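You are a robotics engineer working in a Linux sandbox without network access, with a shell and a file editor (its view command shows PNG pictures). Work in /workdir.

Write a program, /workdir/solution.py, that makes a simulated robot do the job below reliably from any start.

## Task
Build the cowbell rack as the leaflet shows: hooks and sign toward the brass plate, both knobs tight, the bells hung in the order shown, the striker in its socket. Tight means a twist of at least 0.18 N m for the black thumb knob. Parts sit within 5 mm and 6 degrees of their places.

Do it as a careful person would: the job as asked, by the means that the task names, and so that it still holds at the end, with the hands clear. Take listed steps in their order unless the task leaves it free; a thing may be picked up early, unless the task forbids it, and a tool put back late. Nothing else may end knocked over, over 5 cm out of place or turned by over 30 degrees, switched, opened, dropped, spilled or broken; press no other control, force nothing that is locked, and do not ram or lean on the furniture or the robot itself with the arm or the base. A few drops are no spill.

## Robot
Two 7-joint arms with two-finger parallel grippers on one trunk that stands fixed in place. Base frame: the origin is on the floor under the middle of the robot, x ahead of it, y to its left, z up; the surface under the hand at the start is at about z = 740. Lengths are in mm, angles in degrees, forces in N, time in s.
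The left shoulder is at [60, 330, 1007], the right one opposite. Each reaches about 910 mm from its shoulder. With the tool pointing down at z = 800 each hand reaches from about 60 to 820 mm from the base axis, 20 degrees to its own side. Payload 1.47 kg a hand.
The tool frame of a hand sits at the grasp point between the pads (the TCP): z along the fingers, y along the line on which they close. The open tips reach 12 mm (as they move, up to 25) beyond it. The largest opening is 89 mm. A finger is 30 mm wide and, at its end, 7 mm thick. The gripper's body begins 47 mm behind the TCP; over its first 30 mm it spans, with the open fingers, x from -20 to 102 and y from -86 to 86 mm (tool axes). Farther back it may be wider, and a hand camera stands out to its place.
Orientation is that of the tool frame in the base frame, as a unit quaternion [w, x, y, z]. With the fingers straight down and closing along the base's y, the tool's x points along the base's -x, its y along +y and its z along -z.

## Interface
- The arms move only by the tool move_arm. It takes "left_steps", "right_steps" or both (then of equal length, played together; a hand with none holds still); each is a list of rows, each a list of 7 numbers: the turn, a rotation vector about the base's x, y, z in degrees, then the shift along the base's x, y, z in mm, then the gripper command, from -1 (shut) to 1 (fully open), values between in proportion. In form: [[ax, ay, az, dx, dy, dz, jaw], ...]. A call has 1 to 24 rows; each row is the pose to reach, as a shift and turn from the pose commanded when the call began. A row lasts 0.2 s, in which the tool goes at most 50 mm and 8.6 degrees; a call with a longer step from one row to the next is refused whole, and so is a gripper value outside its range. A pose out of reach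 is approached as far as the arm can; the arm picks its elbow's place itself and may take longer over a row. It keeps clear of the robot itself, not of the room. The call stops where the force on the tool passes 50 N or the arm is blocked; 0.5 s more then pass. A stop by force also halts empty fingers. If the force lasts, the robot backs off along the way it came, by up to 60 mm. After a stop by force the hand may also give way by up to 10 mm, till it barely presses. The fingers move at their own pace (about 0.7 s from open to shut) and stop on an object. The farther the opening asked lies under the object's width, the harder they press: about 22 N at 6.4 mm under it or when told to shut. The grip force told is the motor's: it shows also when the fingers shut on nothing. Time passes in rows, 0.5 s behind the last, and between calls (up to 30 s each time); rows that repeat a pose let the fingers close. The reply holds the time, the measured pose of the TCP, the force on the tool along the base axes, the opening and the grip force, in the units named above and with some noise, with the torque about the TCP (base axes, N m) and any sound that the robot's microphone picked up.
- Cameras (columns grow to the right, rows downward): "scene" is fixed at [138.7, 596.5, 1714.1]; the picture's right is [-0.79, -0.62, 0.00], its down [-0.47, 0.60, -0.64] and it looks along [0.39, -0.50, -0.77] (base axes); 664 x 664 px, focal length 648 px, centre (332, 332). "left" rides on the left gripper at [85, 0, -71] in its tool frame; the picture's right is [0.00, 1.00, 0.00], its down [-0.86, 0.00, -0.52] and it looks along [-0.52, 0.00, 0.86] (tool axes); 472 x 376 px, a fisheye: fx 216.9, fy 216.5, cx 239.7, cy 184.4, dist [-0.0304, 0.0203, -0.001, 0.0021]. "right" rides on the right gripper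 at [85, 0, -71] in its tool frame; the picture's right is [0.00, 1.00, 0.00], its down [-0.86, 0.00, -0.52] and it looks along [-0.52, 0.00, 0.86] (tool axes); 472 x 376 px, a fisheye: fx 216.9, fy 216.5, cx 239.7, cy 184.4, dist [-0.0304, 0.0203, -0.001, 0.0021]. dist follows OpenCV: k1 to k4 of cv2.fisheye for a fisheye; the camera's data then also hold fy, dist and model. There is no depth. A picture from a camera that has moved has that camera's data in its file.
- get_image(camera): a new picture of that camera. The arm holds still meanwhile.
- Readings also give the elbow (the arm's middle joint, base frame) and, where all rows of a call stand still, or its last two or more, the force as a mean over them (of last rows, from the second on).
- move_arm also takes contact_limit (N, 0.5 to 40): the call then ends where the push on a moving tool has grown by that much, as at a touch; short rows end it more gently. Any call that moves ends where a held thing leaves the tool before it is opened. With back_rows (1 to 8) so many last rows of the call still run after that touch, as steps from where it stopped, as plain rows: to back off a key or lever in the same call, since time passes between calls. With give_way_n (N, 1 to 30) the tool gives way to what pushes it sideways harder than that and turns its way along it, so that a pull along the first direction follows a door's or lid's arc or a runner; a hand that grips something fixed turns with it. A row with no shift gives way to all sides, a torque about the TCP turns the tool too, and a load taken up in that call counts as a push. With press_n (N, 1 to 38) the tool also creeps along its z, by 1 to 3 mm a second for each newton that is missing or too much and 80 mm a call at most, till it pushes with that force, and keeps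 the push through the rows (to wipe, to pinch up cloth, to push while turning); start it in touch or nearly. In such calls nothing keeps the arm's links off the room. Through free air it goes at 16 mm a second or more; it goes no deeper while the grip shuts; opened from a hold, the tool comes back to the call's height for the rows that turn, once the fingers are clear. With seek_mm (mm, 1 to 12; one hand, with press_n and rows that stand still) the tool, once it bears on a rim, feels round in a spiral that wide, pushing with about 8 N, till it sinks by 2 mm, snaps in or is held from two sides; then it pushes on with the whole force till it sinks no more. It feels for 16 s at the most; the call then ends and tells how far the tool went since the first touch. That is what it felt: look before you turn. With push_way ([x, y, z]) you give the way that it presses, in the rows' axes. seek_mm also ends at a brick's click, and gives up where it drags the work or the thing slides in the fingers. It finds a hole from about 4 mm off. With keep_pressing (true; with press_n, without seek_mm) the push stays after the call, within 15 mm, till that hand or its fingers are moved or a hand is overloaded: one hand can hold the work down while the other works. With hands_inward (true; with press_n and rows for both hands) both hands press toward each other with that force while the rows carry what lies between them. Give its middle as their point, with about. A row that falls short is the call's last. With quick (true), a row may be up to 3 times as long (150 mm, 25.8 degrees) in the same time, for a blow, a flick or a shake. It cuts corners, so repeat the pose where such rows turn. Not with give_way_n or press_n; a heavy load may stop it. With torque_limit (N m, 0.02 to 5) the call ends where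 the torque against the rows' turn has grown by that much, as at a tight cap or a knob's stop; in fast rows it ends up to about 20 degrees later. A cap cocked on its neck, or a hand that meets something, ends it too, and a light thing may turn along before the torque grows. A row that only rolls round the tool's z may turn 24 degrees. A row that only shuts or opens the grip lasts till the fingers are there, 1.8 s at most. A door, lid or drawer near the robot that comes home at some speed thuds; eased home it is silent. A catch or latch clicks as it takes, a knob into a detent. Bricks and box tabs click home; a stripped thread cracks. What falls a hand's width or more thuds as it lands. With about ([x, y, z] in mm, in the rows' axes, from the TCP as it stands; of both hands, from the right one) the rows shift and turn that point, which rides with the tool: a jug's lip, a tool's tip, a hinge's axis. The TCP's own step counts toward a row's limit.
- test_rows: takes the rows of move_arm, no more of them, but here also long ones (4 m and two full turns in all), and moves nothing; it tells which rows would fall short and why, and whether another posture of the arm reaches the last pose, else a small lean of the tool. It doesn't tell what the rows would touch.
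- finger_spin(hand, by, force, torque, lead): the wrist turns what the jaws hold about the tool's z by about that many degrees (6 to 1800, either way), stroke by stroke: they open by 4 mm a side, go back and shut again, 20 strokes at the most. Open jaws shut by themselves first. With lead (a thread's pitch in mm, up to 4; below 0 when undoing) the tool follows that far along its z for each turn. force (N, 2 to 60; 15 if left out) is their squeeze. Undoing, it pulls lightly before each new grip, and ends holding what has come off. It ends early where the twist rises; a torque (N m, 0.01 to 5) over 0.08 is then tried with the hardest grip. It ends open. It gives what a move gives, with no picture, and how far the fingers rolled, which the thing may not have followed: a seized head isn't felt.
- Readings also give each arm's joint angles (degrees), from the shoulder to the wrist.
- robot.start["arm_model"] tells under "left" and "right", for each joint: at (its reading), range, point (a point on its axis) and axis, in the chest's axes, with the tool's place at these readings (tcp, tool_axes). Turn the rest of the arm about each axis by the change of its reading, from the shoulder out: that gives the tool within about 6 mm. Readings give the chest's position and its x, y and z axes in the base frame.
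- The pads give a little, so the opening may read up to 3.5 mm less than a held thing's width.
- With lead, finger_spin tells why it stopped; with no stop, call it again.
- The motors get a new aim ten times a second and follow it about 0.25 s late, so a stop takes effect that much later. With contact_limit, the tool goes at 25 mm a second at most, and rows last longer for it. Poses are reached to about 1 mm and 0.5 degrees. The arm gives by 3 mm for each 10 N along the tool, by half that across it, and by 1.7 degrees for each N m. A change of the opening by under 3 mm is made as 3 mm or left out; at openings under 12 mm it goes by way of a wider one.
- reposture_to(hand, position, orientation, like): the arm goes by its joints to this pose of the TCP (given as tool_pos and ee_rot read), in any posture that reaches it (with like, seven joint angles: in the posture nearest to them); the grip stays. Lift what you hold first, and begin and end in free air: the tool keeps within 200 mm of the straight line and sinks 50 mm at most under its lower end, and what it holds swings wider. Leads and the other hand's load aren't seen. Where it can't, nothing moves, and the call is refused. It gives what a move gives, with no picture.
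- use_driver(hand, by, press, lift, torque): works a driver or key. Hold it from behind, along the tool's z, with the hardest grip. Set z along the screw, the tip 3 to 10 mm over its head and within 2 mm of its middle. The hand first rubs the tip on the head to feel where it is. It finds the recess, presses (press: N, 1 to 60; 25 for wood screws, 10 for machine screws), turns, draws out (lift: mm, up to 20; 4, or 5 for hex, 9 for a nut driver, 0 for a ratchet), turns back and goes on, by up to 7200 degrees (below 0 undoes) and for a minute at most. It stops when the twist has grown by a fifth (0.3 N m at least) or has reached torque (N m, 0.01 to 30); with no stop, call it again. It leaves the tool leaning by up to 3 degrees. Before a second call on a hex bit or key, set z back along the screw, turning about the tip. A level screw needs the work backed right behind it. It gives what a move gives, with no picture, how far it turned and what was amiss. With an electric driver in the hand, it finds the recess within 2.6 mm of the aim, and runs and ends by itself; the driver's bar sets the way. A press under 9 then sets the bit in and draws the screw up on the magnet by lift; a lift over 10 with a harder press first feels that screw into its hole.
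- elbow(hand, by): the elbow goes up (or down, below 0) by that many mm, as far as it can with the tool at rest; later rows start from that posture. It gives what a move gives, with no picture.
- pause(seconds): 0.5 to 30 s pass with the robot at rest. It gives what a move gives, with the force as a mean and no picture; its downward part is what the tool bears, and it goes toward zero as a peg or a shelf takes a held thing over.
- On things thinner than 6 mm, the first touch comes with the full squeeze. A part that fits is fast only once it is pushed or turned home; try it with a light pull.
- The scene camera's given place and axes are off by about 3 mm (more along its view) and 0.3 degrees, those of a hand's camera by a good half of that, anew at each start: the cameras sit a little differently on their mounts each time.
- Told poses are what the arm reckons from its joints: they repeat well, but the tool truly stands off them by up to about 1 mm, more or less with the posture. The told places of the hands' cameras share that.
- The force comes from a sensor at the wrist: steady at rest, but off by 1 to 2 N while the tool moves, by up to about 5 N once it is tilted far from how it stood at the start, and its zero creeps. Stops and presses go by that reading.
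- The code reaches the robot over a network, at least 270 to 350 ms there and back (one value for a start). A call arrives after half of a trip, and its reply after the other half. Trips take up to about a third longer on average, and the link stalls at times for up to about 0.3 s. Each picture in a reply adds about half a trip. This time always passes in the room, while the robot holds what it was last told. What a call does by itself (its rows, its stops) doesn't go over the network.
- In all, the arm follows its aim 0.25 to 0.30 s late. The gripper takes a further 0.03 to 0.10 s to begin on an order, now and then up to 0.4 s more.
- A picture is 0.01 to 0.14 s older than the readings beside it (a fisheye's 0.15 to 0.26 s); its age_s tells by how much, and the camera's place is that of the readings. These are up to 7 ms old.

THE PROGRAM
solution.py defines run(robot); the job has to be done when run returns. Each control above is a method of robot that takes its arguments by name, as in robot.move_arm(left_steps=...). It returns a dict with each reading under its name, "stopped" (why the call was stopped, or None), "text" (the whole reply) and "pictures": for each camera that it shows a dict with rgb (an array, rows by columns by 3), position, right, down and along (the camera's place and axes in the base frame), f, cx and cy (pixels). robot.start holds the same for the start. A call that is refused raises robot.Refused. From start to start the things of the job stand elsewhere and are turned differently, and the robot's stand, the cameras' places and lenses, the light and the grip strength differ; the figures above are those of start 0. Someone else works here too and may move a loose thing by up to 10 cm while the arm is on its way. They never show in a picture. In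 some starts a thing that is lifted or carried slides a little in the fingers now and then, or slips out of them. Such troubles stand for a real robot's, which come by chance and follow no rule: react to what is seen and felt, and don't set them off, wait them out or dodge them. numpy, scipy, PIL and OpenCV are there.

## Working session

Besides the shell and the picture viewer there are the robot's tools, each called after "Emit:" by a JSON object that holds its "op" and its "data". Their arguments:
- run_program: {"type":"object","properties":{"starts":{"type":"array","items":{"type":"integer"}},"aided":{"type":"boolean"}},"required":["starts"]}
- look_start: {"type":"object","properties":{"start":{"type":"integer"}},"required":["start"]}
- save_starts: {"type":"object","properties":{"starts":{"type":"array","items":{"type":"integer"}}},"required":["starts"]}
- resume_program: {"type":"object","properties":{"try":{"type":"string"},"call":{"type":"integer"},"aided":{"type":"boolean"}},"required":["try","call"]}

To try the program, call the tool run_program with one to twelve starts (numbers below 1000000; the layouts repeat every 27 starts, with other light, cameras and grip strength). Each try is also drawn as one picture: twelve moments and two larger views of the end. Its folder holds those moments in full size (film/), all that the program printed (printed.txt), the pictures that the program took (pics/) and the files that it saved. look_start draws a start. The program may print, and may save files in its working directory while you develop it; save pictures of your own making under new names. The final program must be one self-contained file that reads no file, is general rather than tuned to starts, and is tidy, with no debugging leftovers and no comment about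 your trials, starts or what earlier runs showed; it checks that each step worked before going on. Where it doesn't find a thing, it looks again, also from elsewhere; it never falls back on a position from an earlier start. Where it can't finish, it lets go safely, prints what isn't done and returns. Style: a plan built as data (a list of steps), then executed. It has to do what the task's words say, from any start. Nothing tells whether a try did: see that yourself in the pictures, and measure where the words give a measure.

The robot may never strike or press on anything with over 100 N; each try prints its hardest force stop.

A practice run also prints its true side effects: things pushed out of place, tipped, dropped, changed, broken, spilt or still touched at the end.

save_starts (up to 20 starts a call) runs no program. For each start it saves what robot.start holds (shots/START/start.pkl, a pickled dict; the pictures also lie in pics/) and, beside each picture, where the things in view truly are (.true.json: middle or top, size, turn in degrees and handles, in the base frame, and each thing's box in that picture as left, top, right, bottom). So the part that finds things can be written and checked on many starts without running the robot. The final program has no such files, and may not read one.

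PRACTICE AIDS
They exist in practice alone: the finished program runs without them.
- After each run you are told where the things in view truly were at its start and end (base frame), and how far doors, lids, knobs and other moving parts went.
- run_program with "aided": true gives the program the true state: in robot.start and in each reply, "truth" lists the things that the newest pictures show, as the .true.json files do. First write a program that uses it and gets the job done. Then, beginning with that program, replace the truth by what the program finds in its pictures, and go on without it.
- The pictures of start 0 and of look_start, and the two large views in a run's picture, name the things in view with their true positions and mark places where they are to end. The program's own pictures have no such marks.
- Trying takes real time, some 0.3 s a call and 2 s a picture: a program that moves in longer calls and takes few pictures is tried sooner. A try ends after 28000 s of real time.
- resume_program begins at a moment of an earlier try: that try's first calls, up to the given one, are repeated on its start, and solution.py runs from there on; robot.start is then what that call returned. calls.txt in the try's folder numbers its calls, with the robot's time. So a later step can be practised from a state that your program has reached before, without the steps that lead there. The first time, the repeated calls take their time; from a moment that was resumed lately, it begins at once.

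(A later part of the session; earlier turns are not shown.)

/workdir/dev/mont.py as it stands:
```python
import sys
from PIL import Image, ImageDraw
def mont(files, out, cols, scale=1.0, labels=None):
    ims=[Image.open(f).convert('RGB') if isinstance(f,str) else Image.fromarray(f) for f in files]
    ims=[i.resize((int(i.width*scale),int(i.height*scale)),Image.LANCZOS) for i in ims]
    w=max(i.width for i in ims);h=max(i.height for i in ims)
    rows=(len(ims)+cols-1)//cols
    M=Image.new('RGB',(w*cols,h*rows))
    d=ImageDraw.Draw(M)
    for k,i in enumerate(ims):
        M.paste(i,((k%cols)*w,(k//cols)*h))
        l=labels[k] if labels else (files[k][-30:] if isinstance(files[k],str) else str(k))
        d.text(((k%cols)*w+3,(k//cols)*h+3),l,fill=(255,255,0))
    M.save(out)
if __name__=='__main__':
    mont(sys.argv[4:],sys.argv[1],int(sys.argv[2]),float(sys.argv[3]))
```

```bash
cd /workdir && python dev/mont.py /tmp/m109.png 3 0.85 runs/025_start109/film/06_1364s.png runs/025_start109/film/07_1689s.png runs/025_start109/film/11_4073s.png runs/025_start109/pics/561_right.png runs/025_start109/pics/566_right.png runs/025_start109/pics/569_right.png; cat src/60_arms.py
```

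```text
# ---------------------------------------------------------------------------------------------------- the arms

class Arms:
    """The robot, moved by poses of its tools. `aims` are the commanded poses, from which the rows count."""

    def __init__(self, robot):
        self.robot, self.readings = robot, robot.start
        self.aims = {hand: self.tool(hand) for hand in HANDS}
        self.jaws = dict.fromkeys(HANDS, FULL_OPENING)
        self.mounts = {hand: Mount() for hand in HANDS}
        self.balked = set()

    def call(self, arm, control, **arguments):
        """Works a control of an arm, and tells why it stopped early, if it did."""
        try:
            self.readings = getattr(self.robot, control)(**arguments)
        except self.robot.Refused as refusal:
            raise Trouble(f'{control} was refused: {refusal}') from None
        self.aims[arm] = self.tool(arm)
        return self.readings['stopped'] or ''

    def tool(self, hand):
        w, x, y, z = self.readings[f'{hand}_ee_rot']
        return pose(self.readings[f'{hand}_tool_pos'], Rotation.from_quat((x, y, z, w)).as_matrix())

    def width(self, hand):
        return self.readings[f'{hand}_grip_width']

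    def torque(self, hand):
        return np.array(self.readings[f'{hand}_torque'])

    def parked(self, hand):
        return max(gap(self.tool(hand), PARK[hand])) < 5

    def look(self, hand):
        picture = self.robot.get_image(camera=hand)['pictures'][hand]
        return View(picture, self.mounts[hand], [(fingers(round(self.width(hand))), self.tool(hand), 1.0)])

    def play(self, hand, tools, **options):
        """One call that takes the tool through the poses and lets it come to rest."""
        aim, tools = self.aims[hand], np.array([*tools, tools[-1]])
        rows = np.c_[turn_of(tools[:, :3, :3] @ aim[:3, :3].T), tools[:, :3, 3] - aim[:3, 3],
                     np.full(len(tools), min(2 * self.jaws[hand] / FULL_OPENING - 1, 1))]
        stopped = self.call(hand, 'move_arm', **{f'{hand}_steps': rows.tolist()}, **options)
        if 'left the tool' in stopped:
            raise Trouble(f'a part slipped out of the {hand} hand')
        if not stopped and 'press_n' not in options:
            self.aims[hand] = tools[-1]
        return stopped

    def way(self, hand, goal):
        """The tool's stance and its change on the shortest way to a pose."""
        start = stance_of(hand, self.tool(hand))
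        change = stance_of(hand, goal) - start
        change[3] = wrap(change[3])
        return start, change

    def move(self, hand, goal):
        """Moves straight through free air, setting off and arriving softly, and corrects what it misses by."""
        distance, angle = gap(self.aims[hand], goal)
        for _ in range(3 if distance > 0.3 or angle > 0.1 else 0):
            start, change = self.way(hand, goal)
            count = 1 + int(max(length(change[:3]) / 28, (abs(change[3]) + length(change[4:])) / 5))
            shares = (1 - np.cos(np.arange(1, count + 1) * np.pi / count)) / 2
            if self.play(hand, tools_at(start + shares[:, None] * change)):
                raise Trouble(f'the {hand} arm was stopped on its way')
            distance, angle = gap(self.tool(hand), goal)
            arrived = distance < 1.6 and angle < 0.7
            self.aims[hand] = between(goal, self.tool(hand), 0.3 if arrived else 1)
            if arrived:
                break
        if distance > 5 or angle > 3:
            raise Trouble(f'the {hand} arm fell short')

    def travel(self, hand, stances):
        for start, end in zip(stances, stances[1:]):
            change = end - start
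            count = 1 + int(max(length(change[:3]) / 560, (abs(change[3]) + length(change[4:])) / 98))
            for stance in np.linspace(start, end, count + 1)[1:]:
                self.move(hand, tools_at(stance))

    def feel(self, hand, goal, limit, stride=4.0):
        """Moves slowly toward a pose until the tool meets so many newtons; tells how far it stays from it."""
        start, change = self.way(hand, goal)
        count = min(1 + int(length(change[:3]) / stride), 23)
        self.play(hand, tools_at(np.linspace(start, start + change, count + 1)[1:]), contact_limit=limit)
        return gap(self.tool(hand), goal)[0]

    def seek(self, hand, force):
        """Presses down and feels round for a hole."""
        self.play(hand, [self.tool(hand)], press_n=force, seek_mm=6, push_way=[0, 0, -1])

    def spin(self, hand, degrees, **options):
        """Turns the held knob along its thread."""
        return self.call(hand, 'finger_spin', hand=hand, by=degrees, force=20, lead=float(np.sign(degrees)), **options)

    def set_jaws(self, hand, opening):
        self.jaws[hand] = opening
        self.play(hand, [self.tool(hand)])

    def straighten(self, hand):
        """Takes the arm, which is high up and free, to its parking pose with the elbow up and nothing wound."""
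        x, y, z, w = Rotation.from_matrix(PARK[hand][:3, :3]).as_quat()
        self.call(hand, 'reposture_to', hand=hand, position=PARK[hand][:3, 3].tolist(), orientation=[w, x, y, z],
                  like=[-24, -35, 0, 130, 0, 85, -24])
        self.balked.discard(hand)

    def wound(self, hand):
        """Whether the arm has drifted far from its plain posture, or has balked at a way."""
        joints = self.readings[f'{hand}_joint angles']
        return hand in self.balked or max(abs(joints[0]), 20 - joints[1], abs(joints[2]), abs(joints[4])) > 100
```

View /tmp/m109.png

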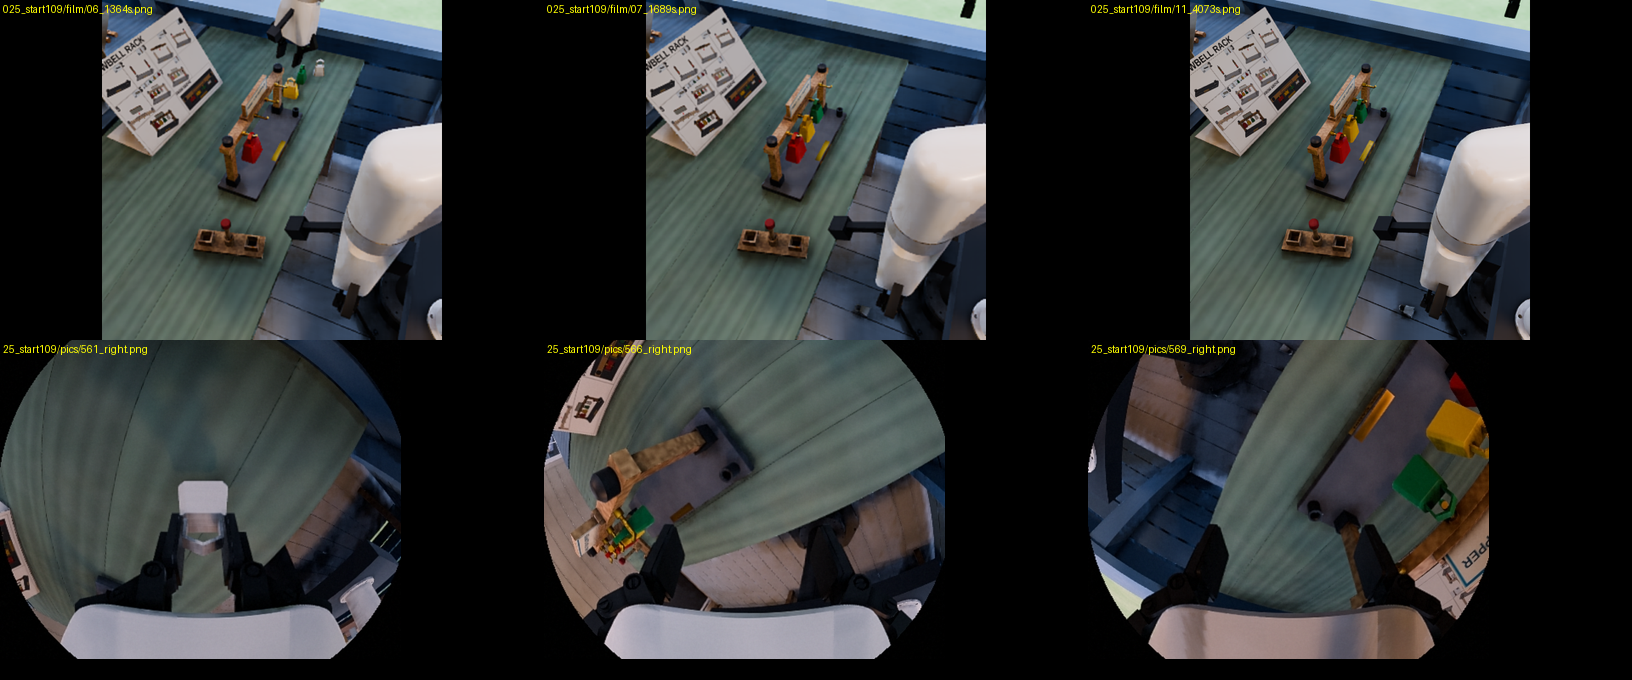

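```bash
cd /workdir && for s in 108 109 110 111 112 114 115 118 120 122 127 129; do echo $s lay $((s%27)) calls $(wc -l < runs/025_start$s/calls.txt) t $(tail -1 runs/025_start$s/calls.txt | cut -d' ' -f2) pics $(ls runs/025_start$s/pics | grep -c png) spins $(grep -c finger_spin runs/025_start$s/calls.txt); done; cat src/55_sliding.py
```

```text
108 lay 0 calls 357 t 1145.6 pics 78 spins 6
109 lay 1 calls 1219 t 4073.3 pics 296 spins 6
110 lay 2 calls 380 t 1203.8 pics 81 spins 6
111 lay 3 calls 376 t 1221.9 pics 79 spins 6
112 lay 4 calls 458 t 1379.7 pics 100 spins 6
114 lay 6 calls 294 t 994.9 pics 68 spins 6
115 lay 7 calls 417 t 1255.7 pics 91 spins 6
118 lay 10 calls 468 t 1457.0 pics 99 spins 6
120 lay 12 calls 378 t 1222.9 pics 81 spins 6
122 lay 14 calls 353 t 1093.3 pics 76 spins 6
127 lay 19 calls 484 t 1469.9 pics 101 spins 6
129 lay 21 calls 616 t 1947.4 pics 138 spins 6
# ---------------------------------------------------------------------------------------------------- sliding the base

def buildable(scene, base):
    """Whether the hands reach every place of the rack with ease if the base stands at this pose."""
    bare = Scene({'base': base, 'leaflet': scene.things['leaflet'], 'holder': scene.things['holder']}, scene.table)
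    stages = sorted(bare.stages(), key=lambda stage: not stage[1].spun)
    return all(any(effort < 125 for effort in stage.efforts(step.part, station, check))
               for check in (False, True) for step, station, stage in stages)


def hemmed_in(scene):
    """The loose parts that the rack would make hard to get at."""
    for step, _, stage in scene.stages():
        source = Station(scene.things[step.part], 45 * UP[None])
        if min(stage.efforts(step.part, source)) > max(min(scene.efforts(step.part, source)) + 30, 130):
            yield step.part


def pulled(base, first, second, drift):
    """The base's pose when its ends have come so far toward the robot, straight across it or drifting aside."""
    way = turn(drift * UP) @ base[:3, 1] * -np.sign(base[0, 1])
    a, b = carry(base, [(-POST_X, 0, 0), (POST_X, 0, 0)]) + np.outer((first, second), way)
    return standing(*(a + b) / 2, bearing(b - a))


def slide_goal(scene):
    """The nearest pose of the base at which the rack can be built, and the poses that it passes on the way."""
    base, shape = scene.things['base'], KINDS['base'].shape
    fixtures = boxes_of([(KINDS[name].shape, scene.things[name]) for name in ('leaflet', 'holder')])
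    pulls = [pull for pull in product(range(0, 300, 15), range(0, 300, 15), (0, -20, 20)) if np.ptp(pull[:2]) < 110]
    for a, b, drift in sorted(pulls, key=lambda pull: max(pull[:2]) + 0.5 * min(pull[:2]) + 2 * abs(pull[2])):
        way = np.array([pulled(base, share * (a + 12), share * (b + 12), drift) for share in np.linspace(0, 1, 9)])
        room = clearance((way[:, None] @ shape.boxes[0], shape.boxes[1]), fixtures)
        if (room.min() > min(room[0] - 1, 12) and inside(scene.table, carry(way[-1], shape.corners)).min() > 0
                and buildable(scene, pulled(base, a, b, drift))):
            return way
    raise Trouble('there is no place in reach for the base')


def stroke(scene, goal):
    """The next pull toward the goal, with shut fingers behind a socket or the plate: hand, first and last pose."""
    base, fingers_at = scene.things['base'], gripper(0).edges[0]
    side = np.sign(base[0, 1])
    behind = side * base[:3, 1]
    ends = np.array([(-POST_X, 0, 0), (POST_X, 0, 0)])
    needs = carry(goal, ends) - carry(base, ends)
    end = np.argmax(needs @ -behind)
    pull = unit(needs[end] * (1, 1, 0)) * min(length(needs[end]), np.ptp(needs @ behind) + 45, 65)
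    hooks = [((ends[end, 0], POST_Y + side * 15.3, SOCKET_TOP), PLATE), ((ends[end, 0] * 0.9, side * 62, PLATE), 0)]
    hooks += [((STRIKER_AT[0], STRIKER_AT[1] + side * 11, 48), PLATE + 7)] if end else []
    options = []
    for hand, (edge, floor), yaw, lean, share in product(HANDS, hooks, range(0, 360, 90), range(0, 56, 5), (1, 0.5)):
        edge = carry(base, edge)
        axes = tool_axes(bearing(behind) + yaw, lean * unit(np.cross(edge - shoulder(hand), UP)))
        points = fingers_at @ axes.T
        height = TABLE + floor + 5 - points[:, 2].min()
        low = points[points[:, 2] + height < edge[2] + 2]
        at = edge + (5 - (low @ behind).min()) * behind - (low @ base[:3, 0]).mean() * base[:3, 0]
        first = pose((*at[:2], height), axes)
        last = shifted(first, share * pull - 5 * behind)
        postures = Postures(hand, np.array([first, shifted(first, 45 * UP), last, shifted(last, 45 * UP)]))
        if postures.slack().min() > -6:
            boxes = postures.boxes(gripper(0))
            room = min(clearance(boxes, scene.obstacles(hand), 14)[:2].min(),
                       clearance(boxes, scene.obstacles(hand, 'base'), 14).min())
            if room > 2.5:
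                cost = postures.strain().max() + 25 * (yaw % 180 > 0) - 5 * room - 80 * share
                options.append((cost, hand, first, last))
    if not options:
        raise Trouble('no hand can get behind the base')
    return min(options, key=lambda option: option[0])[1:]
```

```bash
cd /workdir && P=runs/025_start129/pics; F=$(ls $P | grep png | sort -n | sed -n 12,138p | awk 'NR%2==1' | sed "s|^|$P/|"); python dev/mont.py /tmp/m129.png 9 0.42 $F
```

```text
(no output)
```

View /tmp/m129.png

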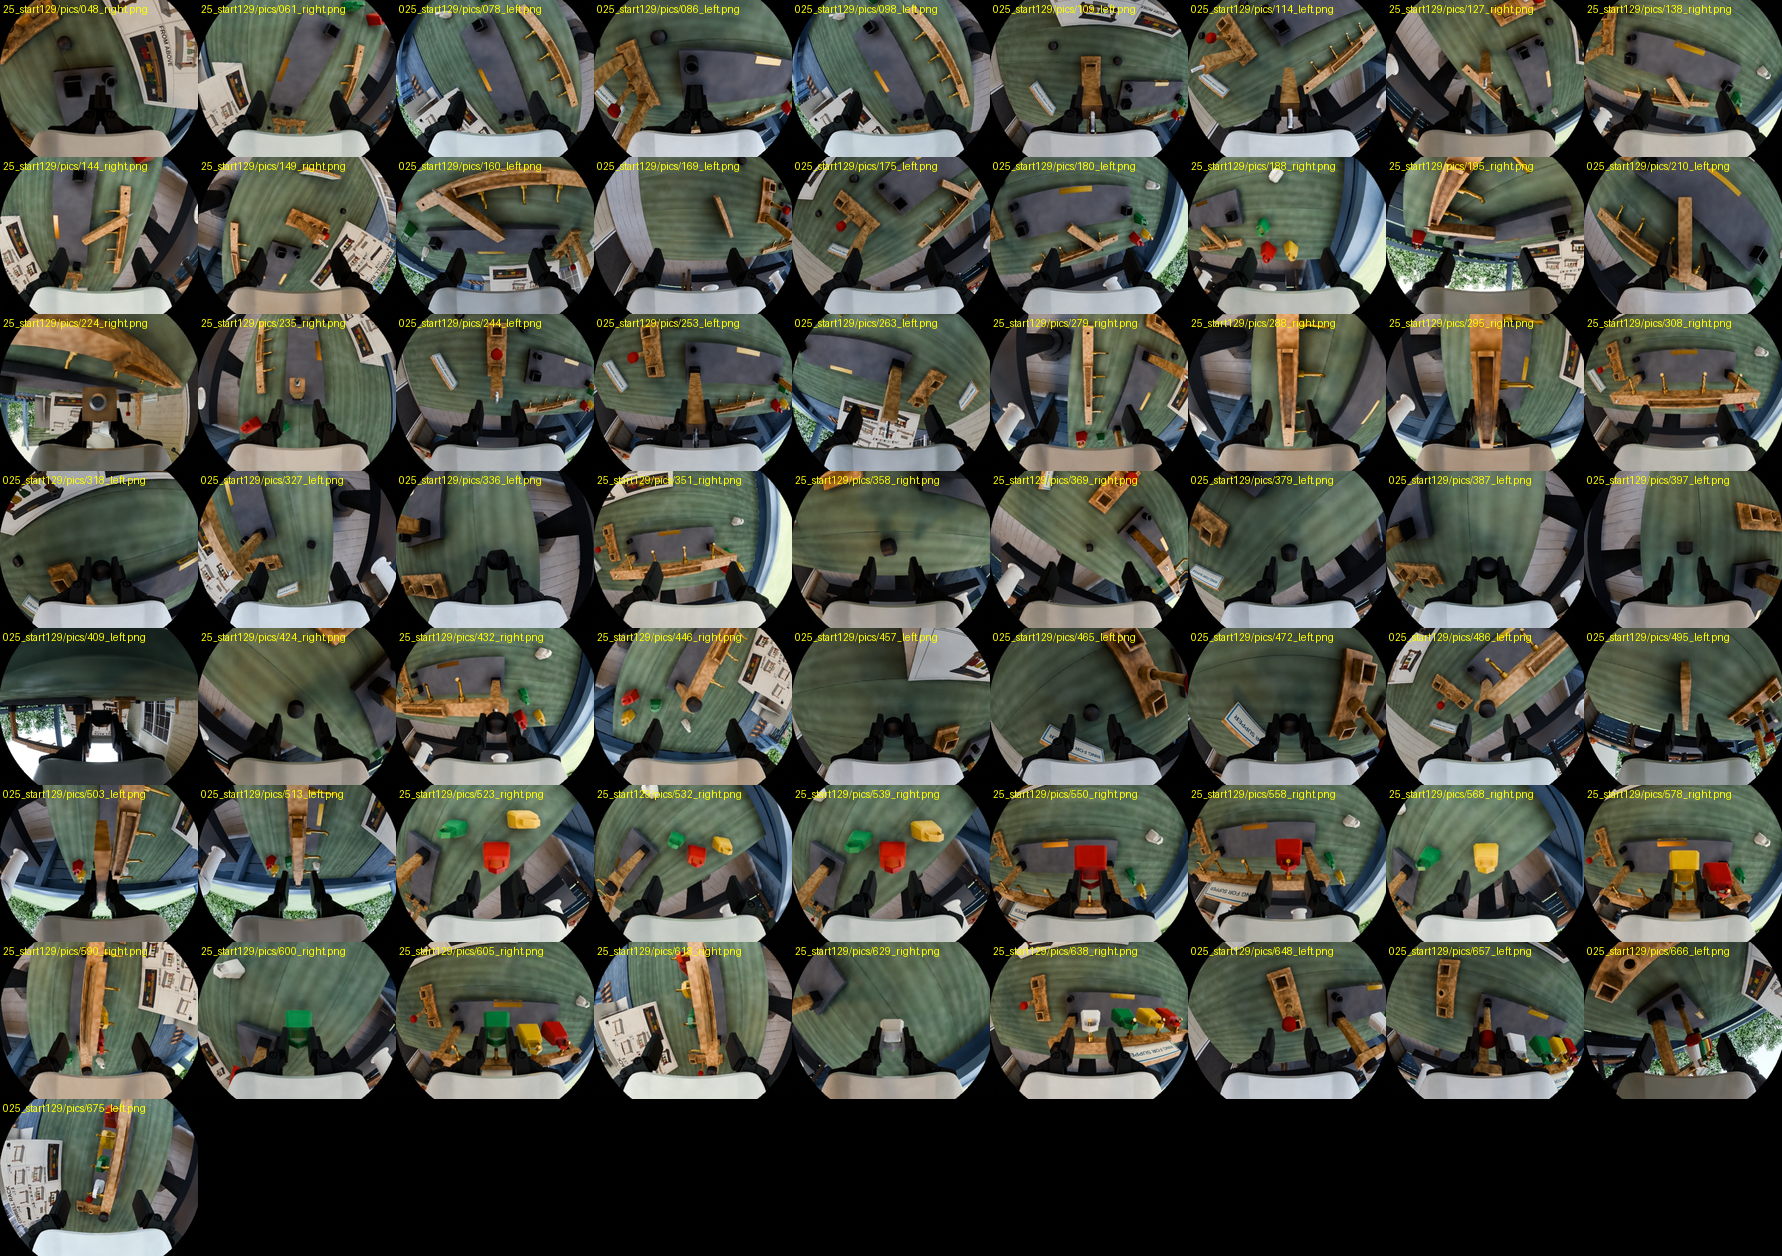

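```bash
cd /workdir; cat dev/mock.py; ls runs | tr '\n' ' '
```

```text
"""Kinematic stand-in for the robot: python mock.py layout[:drop-name:rest] ..."""
import os,sys,time
from data import *
import wrap as W, sol
TONE=dict(table=(0,0,0),slate=(.15,.21,-.35),black=(.1,.1,-1.),white=(.13,.11,.5),wood=(.45,-.4,-.1),yellow=(.45,-1.4,-.25),red=(1.6,-.15,-.9),green=(-1.1,-.45,-.8),paper=(.15,.1,.5));TONE[None]=(.15,.15,.2)
def rgb(c):
    a,b,l=np.array(TONE[c])+(-.17,-.12,4.8);g=l-(a+b)/3;return np.exp([g+a,g,g+b])-10
L0=pickle.load(open('/workdir/runs/014_start0/log.pkl','rb'))[0][1]['pictures']['right']
V0=View(L0,Mount(),[]);rows,cols=np.indices((376,472));x=(cols+.5-L0['cx'])/L0['f'];y=(rows+.5-L0['cy'])/L0['fy']
an=np.interp(np.hypot(x,y),V0.spread(np.linspace(0,1.5,80)),np.linspace(0,1.5,80));RAYS=np.dstack([unit(np.dstack([x,y]))*np.sin(an)[...,None],np.cos(an)]).reshape(-1,3).astype('f4')
def render(cam,placed,tb):
    d=RAYS@cam[:3,:3].T.astype('f4');e=cam[:3,3];t=(e[2]-TABLE)/np.maximum(-d[:,2],1e-3);im=np.where((inside(tb,e+d*t[:,None])>0)[:,None],rgb('table'),(60,80,130))
    for sh,F in placed:
        B=inverse(F);eye=carry(B,e)
        for (c,lo,hi),pl in zip(sh.solids,sh.faces):
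            p=np.vstack([lo,hi]);m=p.mean(0);r=length(p-m).max();v=carry(F,m)-e;D=length(v)
            i=np.flatnonzero(d@(v/D).astype('f4')>(np.sqrt(1-(r/D)**2) if D>r else -1))
            rate=d[i]@F[:3,:3]@pl[:,:3].T;cr=(pl[:,3]-pl[:,:3]@eye)/np.where(rate==0,1e-9,rate);en=np.where(rate<0,cr,-1e9);k=en.argmax(1);en=en.max(1)
            ok=(en>0)&(en<np.where(rate>=0,cr,1e9).min(1))&(en<t[i]);i=i[ok];t[i]=en[ok];n=pl[k[ok],:3]
            col=np.where(((n[:,1]<-.9)&bool(sh.front))[:,None],rgb(sh.front or c),rgb(c));im[i]=col*(.85+.4*(n@F[:3,:3].T@unit((.5,.35,.8))))[:,None]
    im=cv2.GaussianBlur(im.reshape(376,472,3),(0,0),.7)+np.random.normal(size=(376,472,1))*1.5
    return im.clip(0,255).astype('u1')
class Mock:
    class Refused(Exception): pass
    def __init__(s,n,drop=None,rest=0):
        s.T,s.tb=world(n);s.tool={h:PARK[h].copy() for h in HANDS};s.w={h:88.9 for h in HANDS};s.held=None;s.t=0;s.drop=drop;s.rest=int(rest);s.rng=np.random.default_rng(n)
        s.mount={h:twist(s.rng.normal(size=6)*[1.5,1.5,1.5,.2,.2,.2]) for h in HANDS};s.start=s.reply()
    def reply(s,stopped=None):
        r=dict(stopped=stopped,t=round(s.t))
        for h in HANDS: r.update({h+'_tool_pos':s.tool[h][:3,3].tolist(),h+'_ee_rot':Rotation.from_matrix(s.tool[h][:3,:3]).as_quat(scalar_first=True).tolist(),h+'_grip_width':s.w[h],h+'_joint angles':[0]*7,h+'_wrist_force':[0,0,0],h+'_torque':[0,0,0]})
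        return r
    def get_image(s,camera):
        c=s.tool[camera]@CAMERA;u,_,v=np.linalg.svd(c[:3,:3]);c[:3,:3]=u@v
        im=render(c@s.mount[camera],[(KINDS[n].shape,f) for n,f in s.T.items()]+[(fingers(round(s.w[camera])),s.tool[camera])],s.tb)
        return dict(pictures={camera:dict(L0,rgb=im,position=c[:3,3],right=c[:3,0],down=c[:3,1],along=c[:3,2])},truth=[dict(name=n,centre=carry(f,KINDS[n].shape.middle),yaw=round(turn_of(f)[2]),tilt=0) for n,f in s.T.items()])
    def reposture_to(s,hand,**k): s.tool[hand]=PARK[hand].copy();return s.reply()
    def finger_spin(s,hand,**k):
        if k['by']<0:
            n=s.held[0];s.T[n][2,3]+=6;s.tool[hand][2,3]+=6;return s.reply('off')
        n=s.held[0];s.held=None;s.w[hand]=42;dz=928-s.T[n][2,3];s.T[n][2,3]+=dz;s.tool[hand][2,3]+=dz;s.t+=150
        return s.reply('the twist at the wrist rose to the torque asked for')
    def floor(s,n):
        F=s.T[n];low=carry(F,KINDS[n].shape.corners)[:,2].min();p=carry(inverse(s.T['base']),carry(F,KINDS[n].shape.core))
        if 'bell' in n and low>800: return 1
        if low>880 and n in('beam','sign','first knob','second knob'): return low-{'beam':910,'sign':928}.get(n,934)
        return low-(759.6 if inside(PLATE_BOUNDS,p)>0 else 740)
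    def move_arm(s,left_steps=None,right_steps=None,**o):
        h='left' if left_steps else 'right';R=np.array(left_steps or right_steps);assert len(R)<=24,len(R);s.t+=.2*len(R)+.8
        Q=turn(np.vstack([[0,0,0],R[:,:3]]));assert length(np.diff(np.vstack([[0,0,0],R[:,3:6]]),axis=0)).max()<=50 and length(turn_of(Q[1:]@Q[:-1].transpose(0,2,1))).max()<=8.6,'long row'
        T0=s.tool[h].copy();want=(R[-1,6]+1)*44.45;stop=None
        for r in R:
            old=s.tool[h];s.tool[h]=pose(T0[:3,3]+r[3:6],turn(r[:3])@T0[:3,:3]);P=Postures(h,s.tool[h][None])
            if P.span[0]>648 or abs(P.roll[0])>170: W.log('MOCK out of reach',P.span,P.roll)
            if s.held and s.held[1]==h:
                n=s.held[0];s.T[n]=s.tool[h]@s.held[2];f=s.floor(n)
                if f<0 and o.get('contact_limit'): s.tool[h][2,3]-=f;s.T[n][2,3]-=f;stop='the force on the tool changed';break
                if n==s.drop and s.T[n][2,3]>830:
                    s.drop=None;s.held=None;s.w[h]=0;k=KINDS[n]
                    for _ in range(200):
                        F=standing(*(s.T[n][:2,3]+s.rng.normal(size=2)*70),740,s.rng.uniform(0,360))@k.rests[s.rest]
                        if inside(s.tb,F[:3,3])>60 and clearance(((F@k.shape.boxes[0])[None],k.shape.boxes[1]),boxes_of([(KINDS[m].shape,f) for m,f in without(s.T,n).items()]))[0]>3: break
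                    s.T[n]=F;return s.reply('the held thing left the tool')
            if s.w[h]<3 and o.get('contact_limit')==25:
                B=s.T['base'];d=(s.tool[h]-old)[:3,3]@B[:3,1]*-np.sign(B[0,1])*.9;s.T['base']=pulled(B,*((d,0) if carry(inverse(B),old[:3,3])[0]<0 else (0,d)),0)
            else:
                c=clearance(P.boxes(gripper(max(4,round(s.w[h])))),boxes_of([(KINDS[m].shape,f) for m,f in without(s.T,s.held and s.held[0]).items()]))[0]
                if c<0: W.log('MOCK collision',round(c,1),s.tool[h][:3,3])
        if s.held and s.held[1]==h:
            if want>s.w[h]: s.held=None;s.w[h]=want
        elif want<1 and s.w[h]>3:
            s.w[h]=0
            for n,F in s.T.items():
                for p in KINDS[n].pinches:
                    c=carry(inverse(s.tool[h])@F,p.centre)
                    if abs(c[0])<14 and abs(c[1])<9 and -5<c[2]<25 and not s.held and ((abs(F[:3,2]@s.tool[h][:3,1])>.9)==(p.axis==2) if KINDS[n].folds>2 else abs(F[:3,p.axis]@s.tool[h][:3,1])>.9):
                        s.T[n]=shifted(F,-c[1]*s.tool[h][:3,1]);s.held=(n,h,inverse(s.tool[h])@s.T[n]);s.w[h]=p.width-1
        else: s.w[h]=want
        return s.reply(stop)
if __name__=='__main__':
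    for a in sys.argv[1:]:
        d=f'/workdir/mock/{a.replace(" ","_")}';os.system(f'rm -rf {d};mkdir -p {d}');os.chdir(d);W.LOG=None;W.N[0]=0;W.REC.clear();t0=W.T0=time.time()
        p=a.replace('_',' ').split(':');m=Mock(int(p[0]),*p[1:]);W.run(m);t=open('log.txt').read();os.remove('rec.stream')
        print(a,len(W.JOB[0].built),'calls',W.N[0],'sim',round(m.t),'cpu',round(time.time()-t0),'MB',__import__('resource').getrusage(0).ru_maxrss//1000,{k:t.count(k) for k in('TROUBLE','RELAY','FIND','stroke','MOCK','ASIDE') if k in t},flush=True)
        if 0: print('   mount err',[np.r_[(e:=inverse(m.mount[h])@twist(W.JOB[0].arms.mounts[h].error))[:3,3],turn_of(e)*10].round(1) for h in HANDS])
003_start0 004_start8 005_start1 006_start1 007_start10 008_start10 009_start14 010_start14 011_start14 012_start14 013_start14 014_start0 014_start1 014_start10 014_start11 014_start2 014_start3 014_start4 014_start5 014_start6 014_start7 014_start8 014_start9 015_start6 016_start0 016_start2 016_start3 016_start6 017_start6 018_start6 019_start12 019_start13 019_start15 019_start16 019_start17 019_start18 019_start19 019_start20 019_start21 019_start22 019_start23 019_start25 020_start54 020_start55 020_start56 020_start58 020_start61 020_start64 020_start66 020_start69 020_start73 020_start74 020_start75 020_start78 021_start56 022_start56 023_start56 024_start103 024_start104 024_start107 024_start86 024_start89 024_start90 024_start92 024_start94 024_start95 024_start97 024_start98 024_start99 025_start108 025_start109 025_start110 025_start111 025_start112 025_start114 025_start115 025_start118 025_start120 025_start122 025_start127 025_start129 
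```

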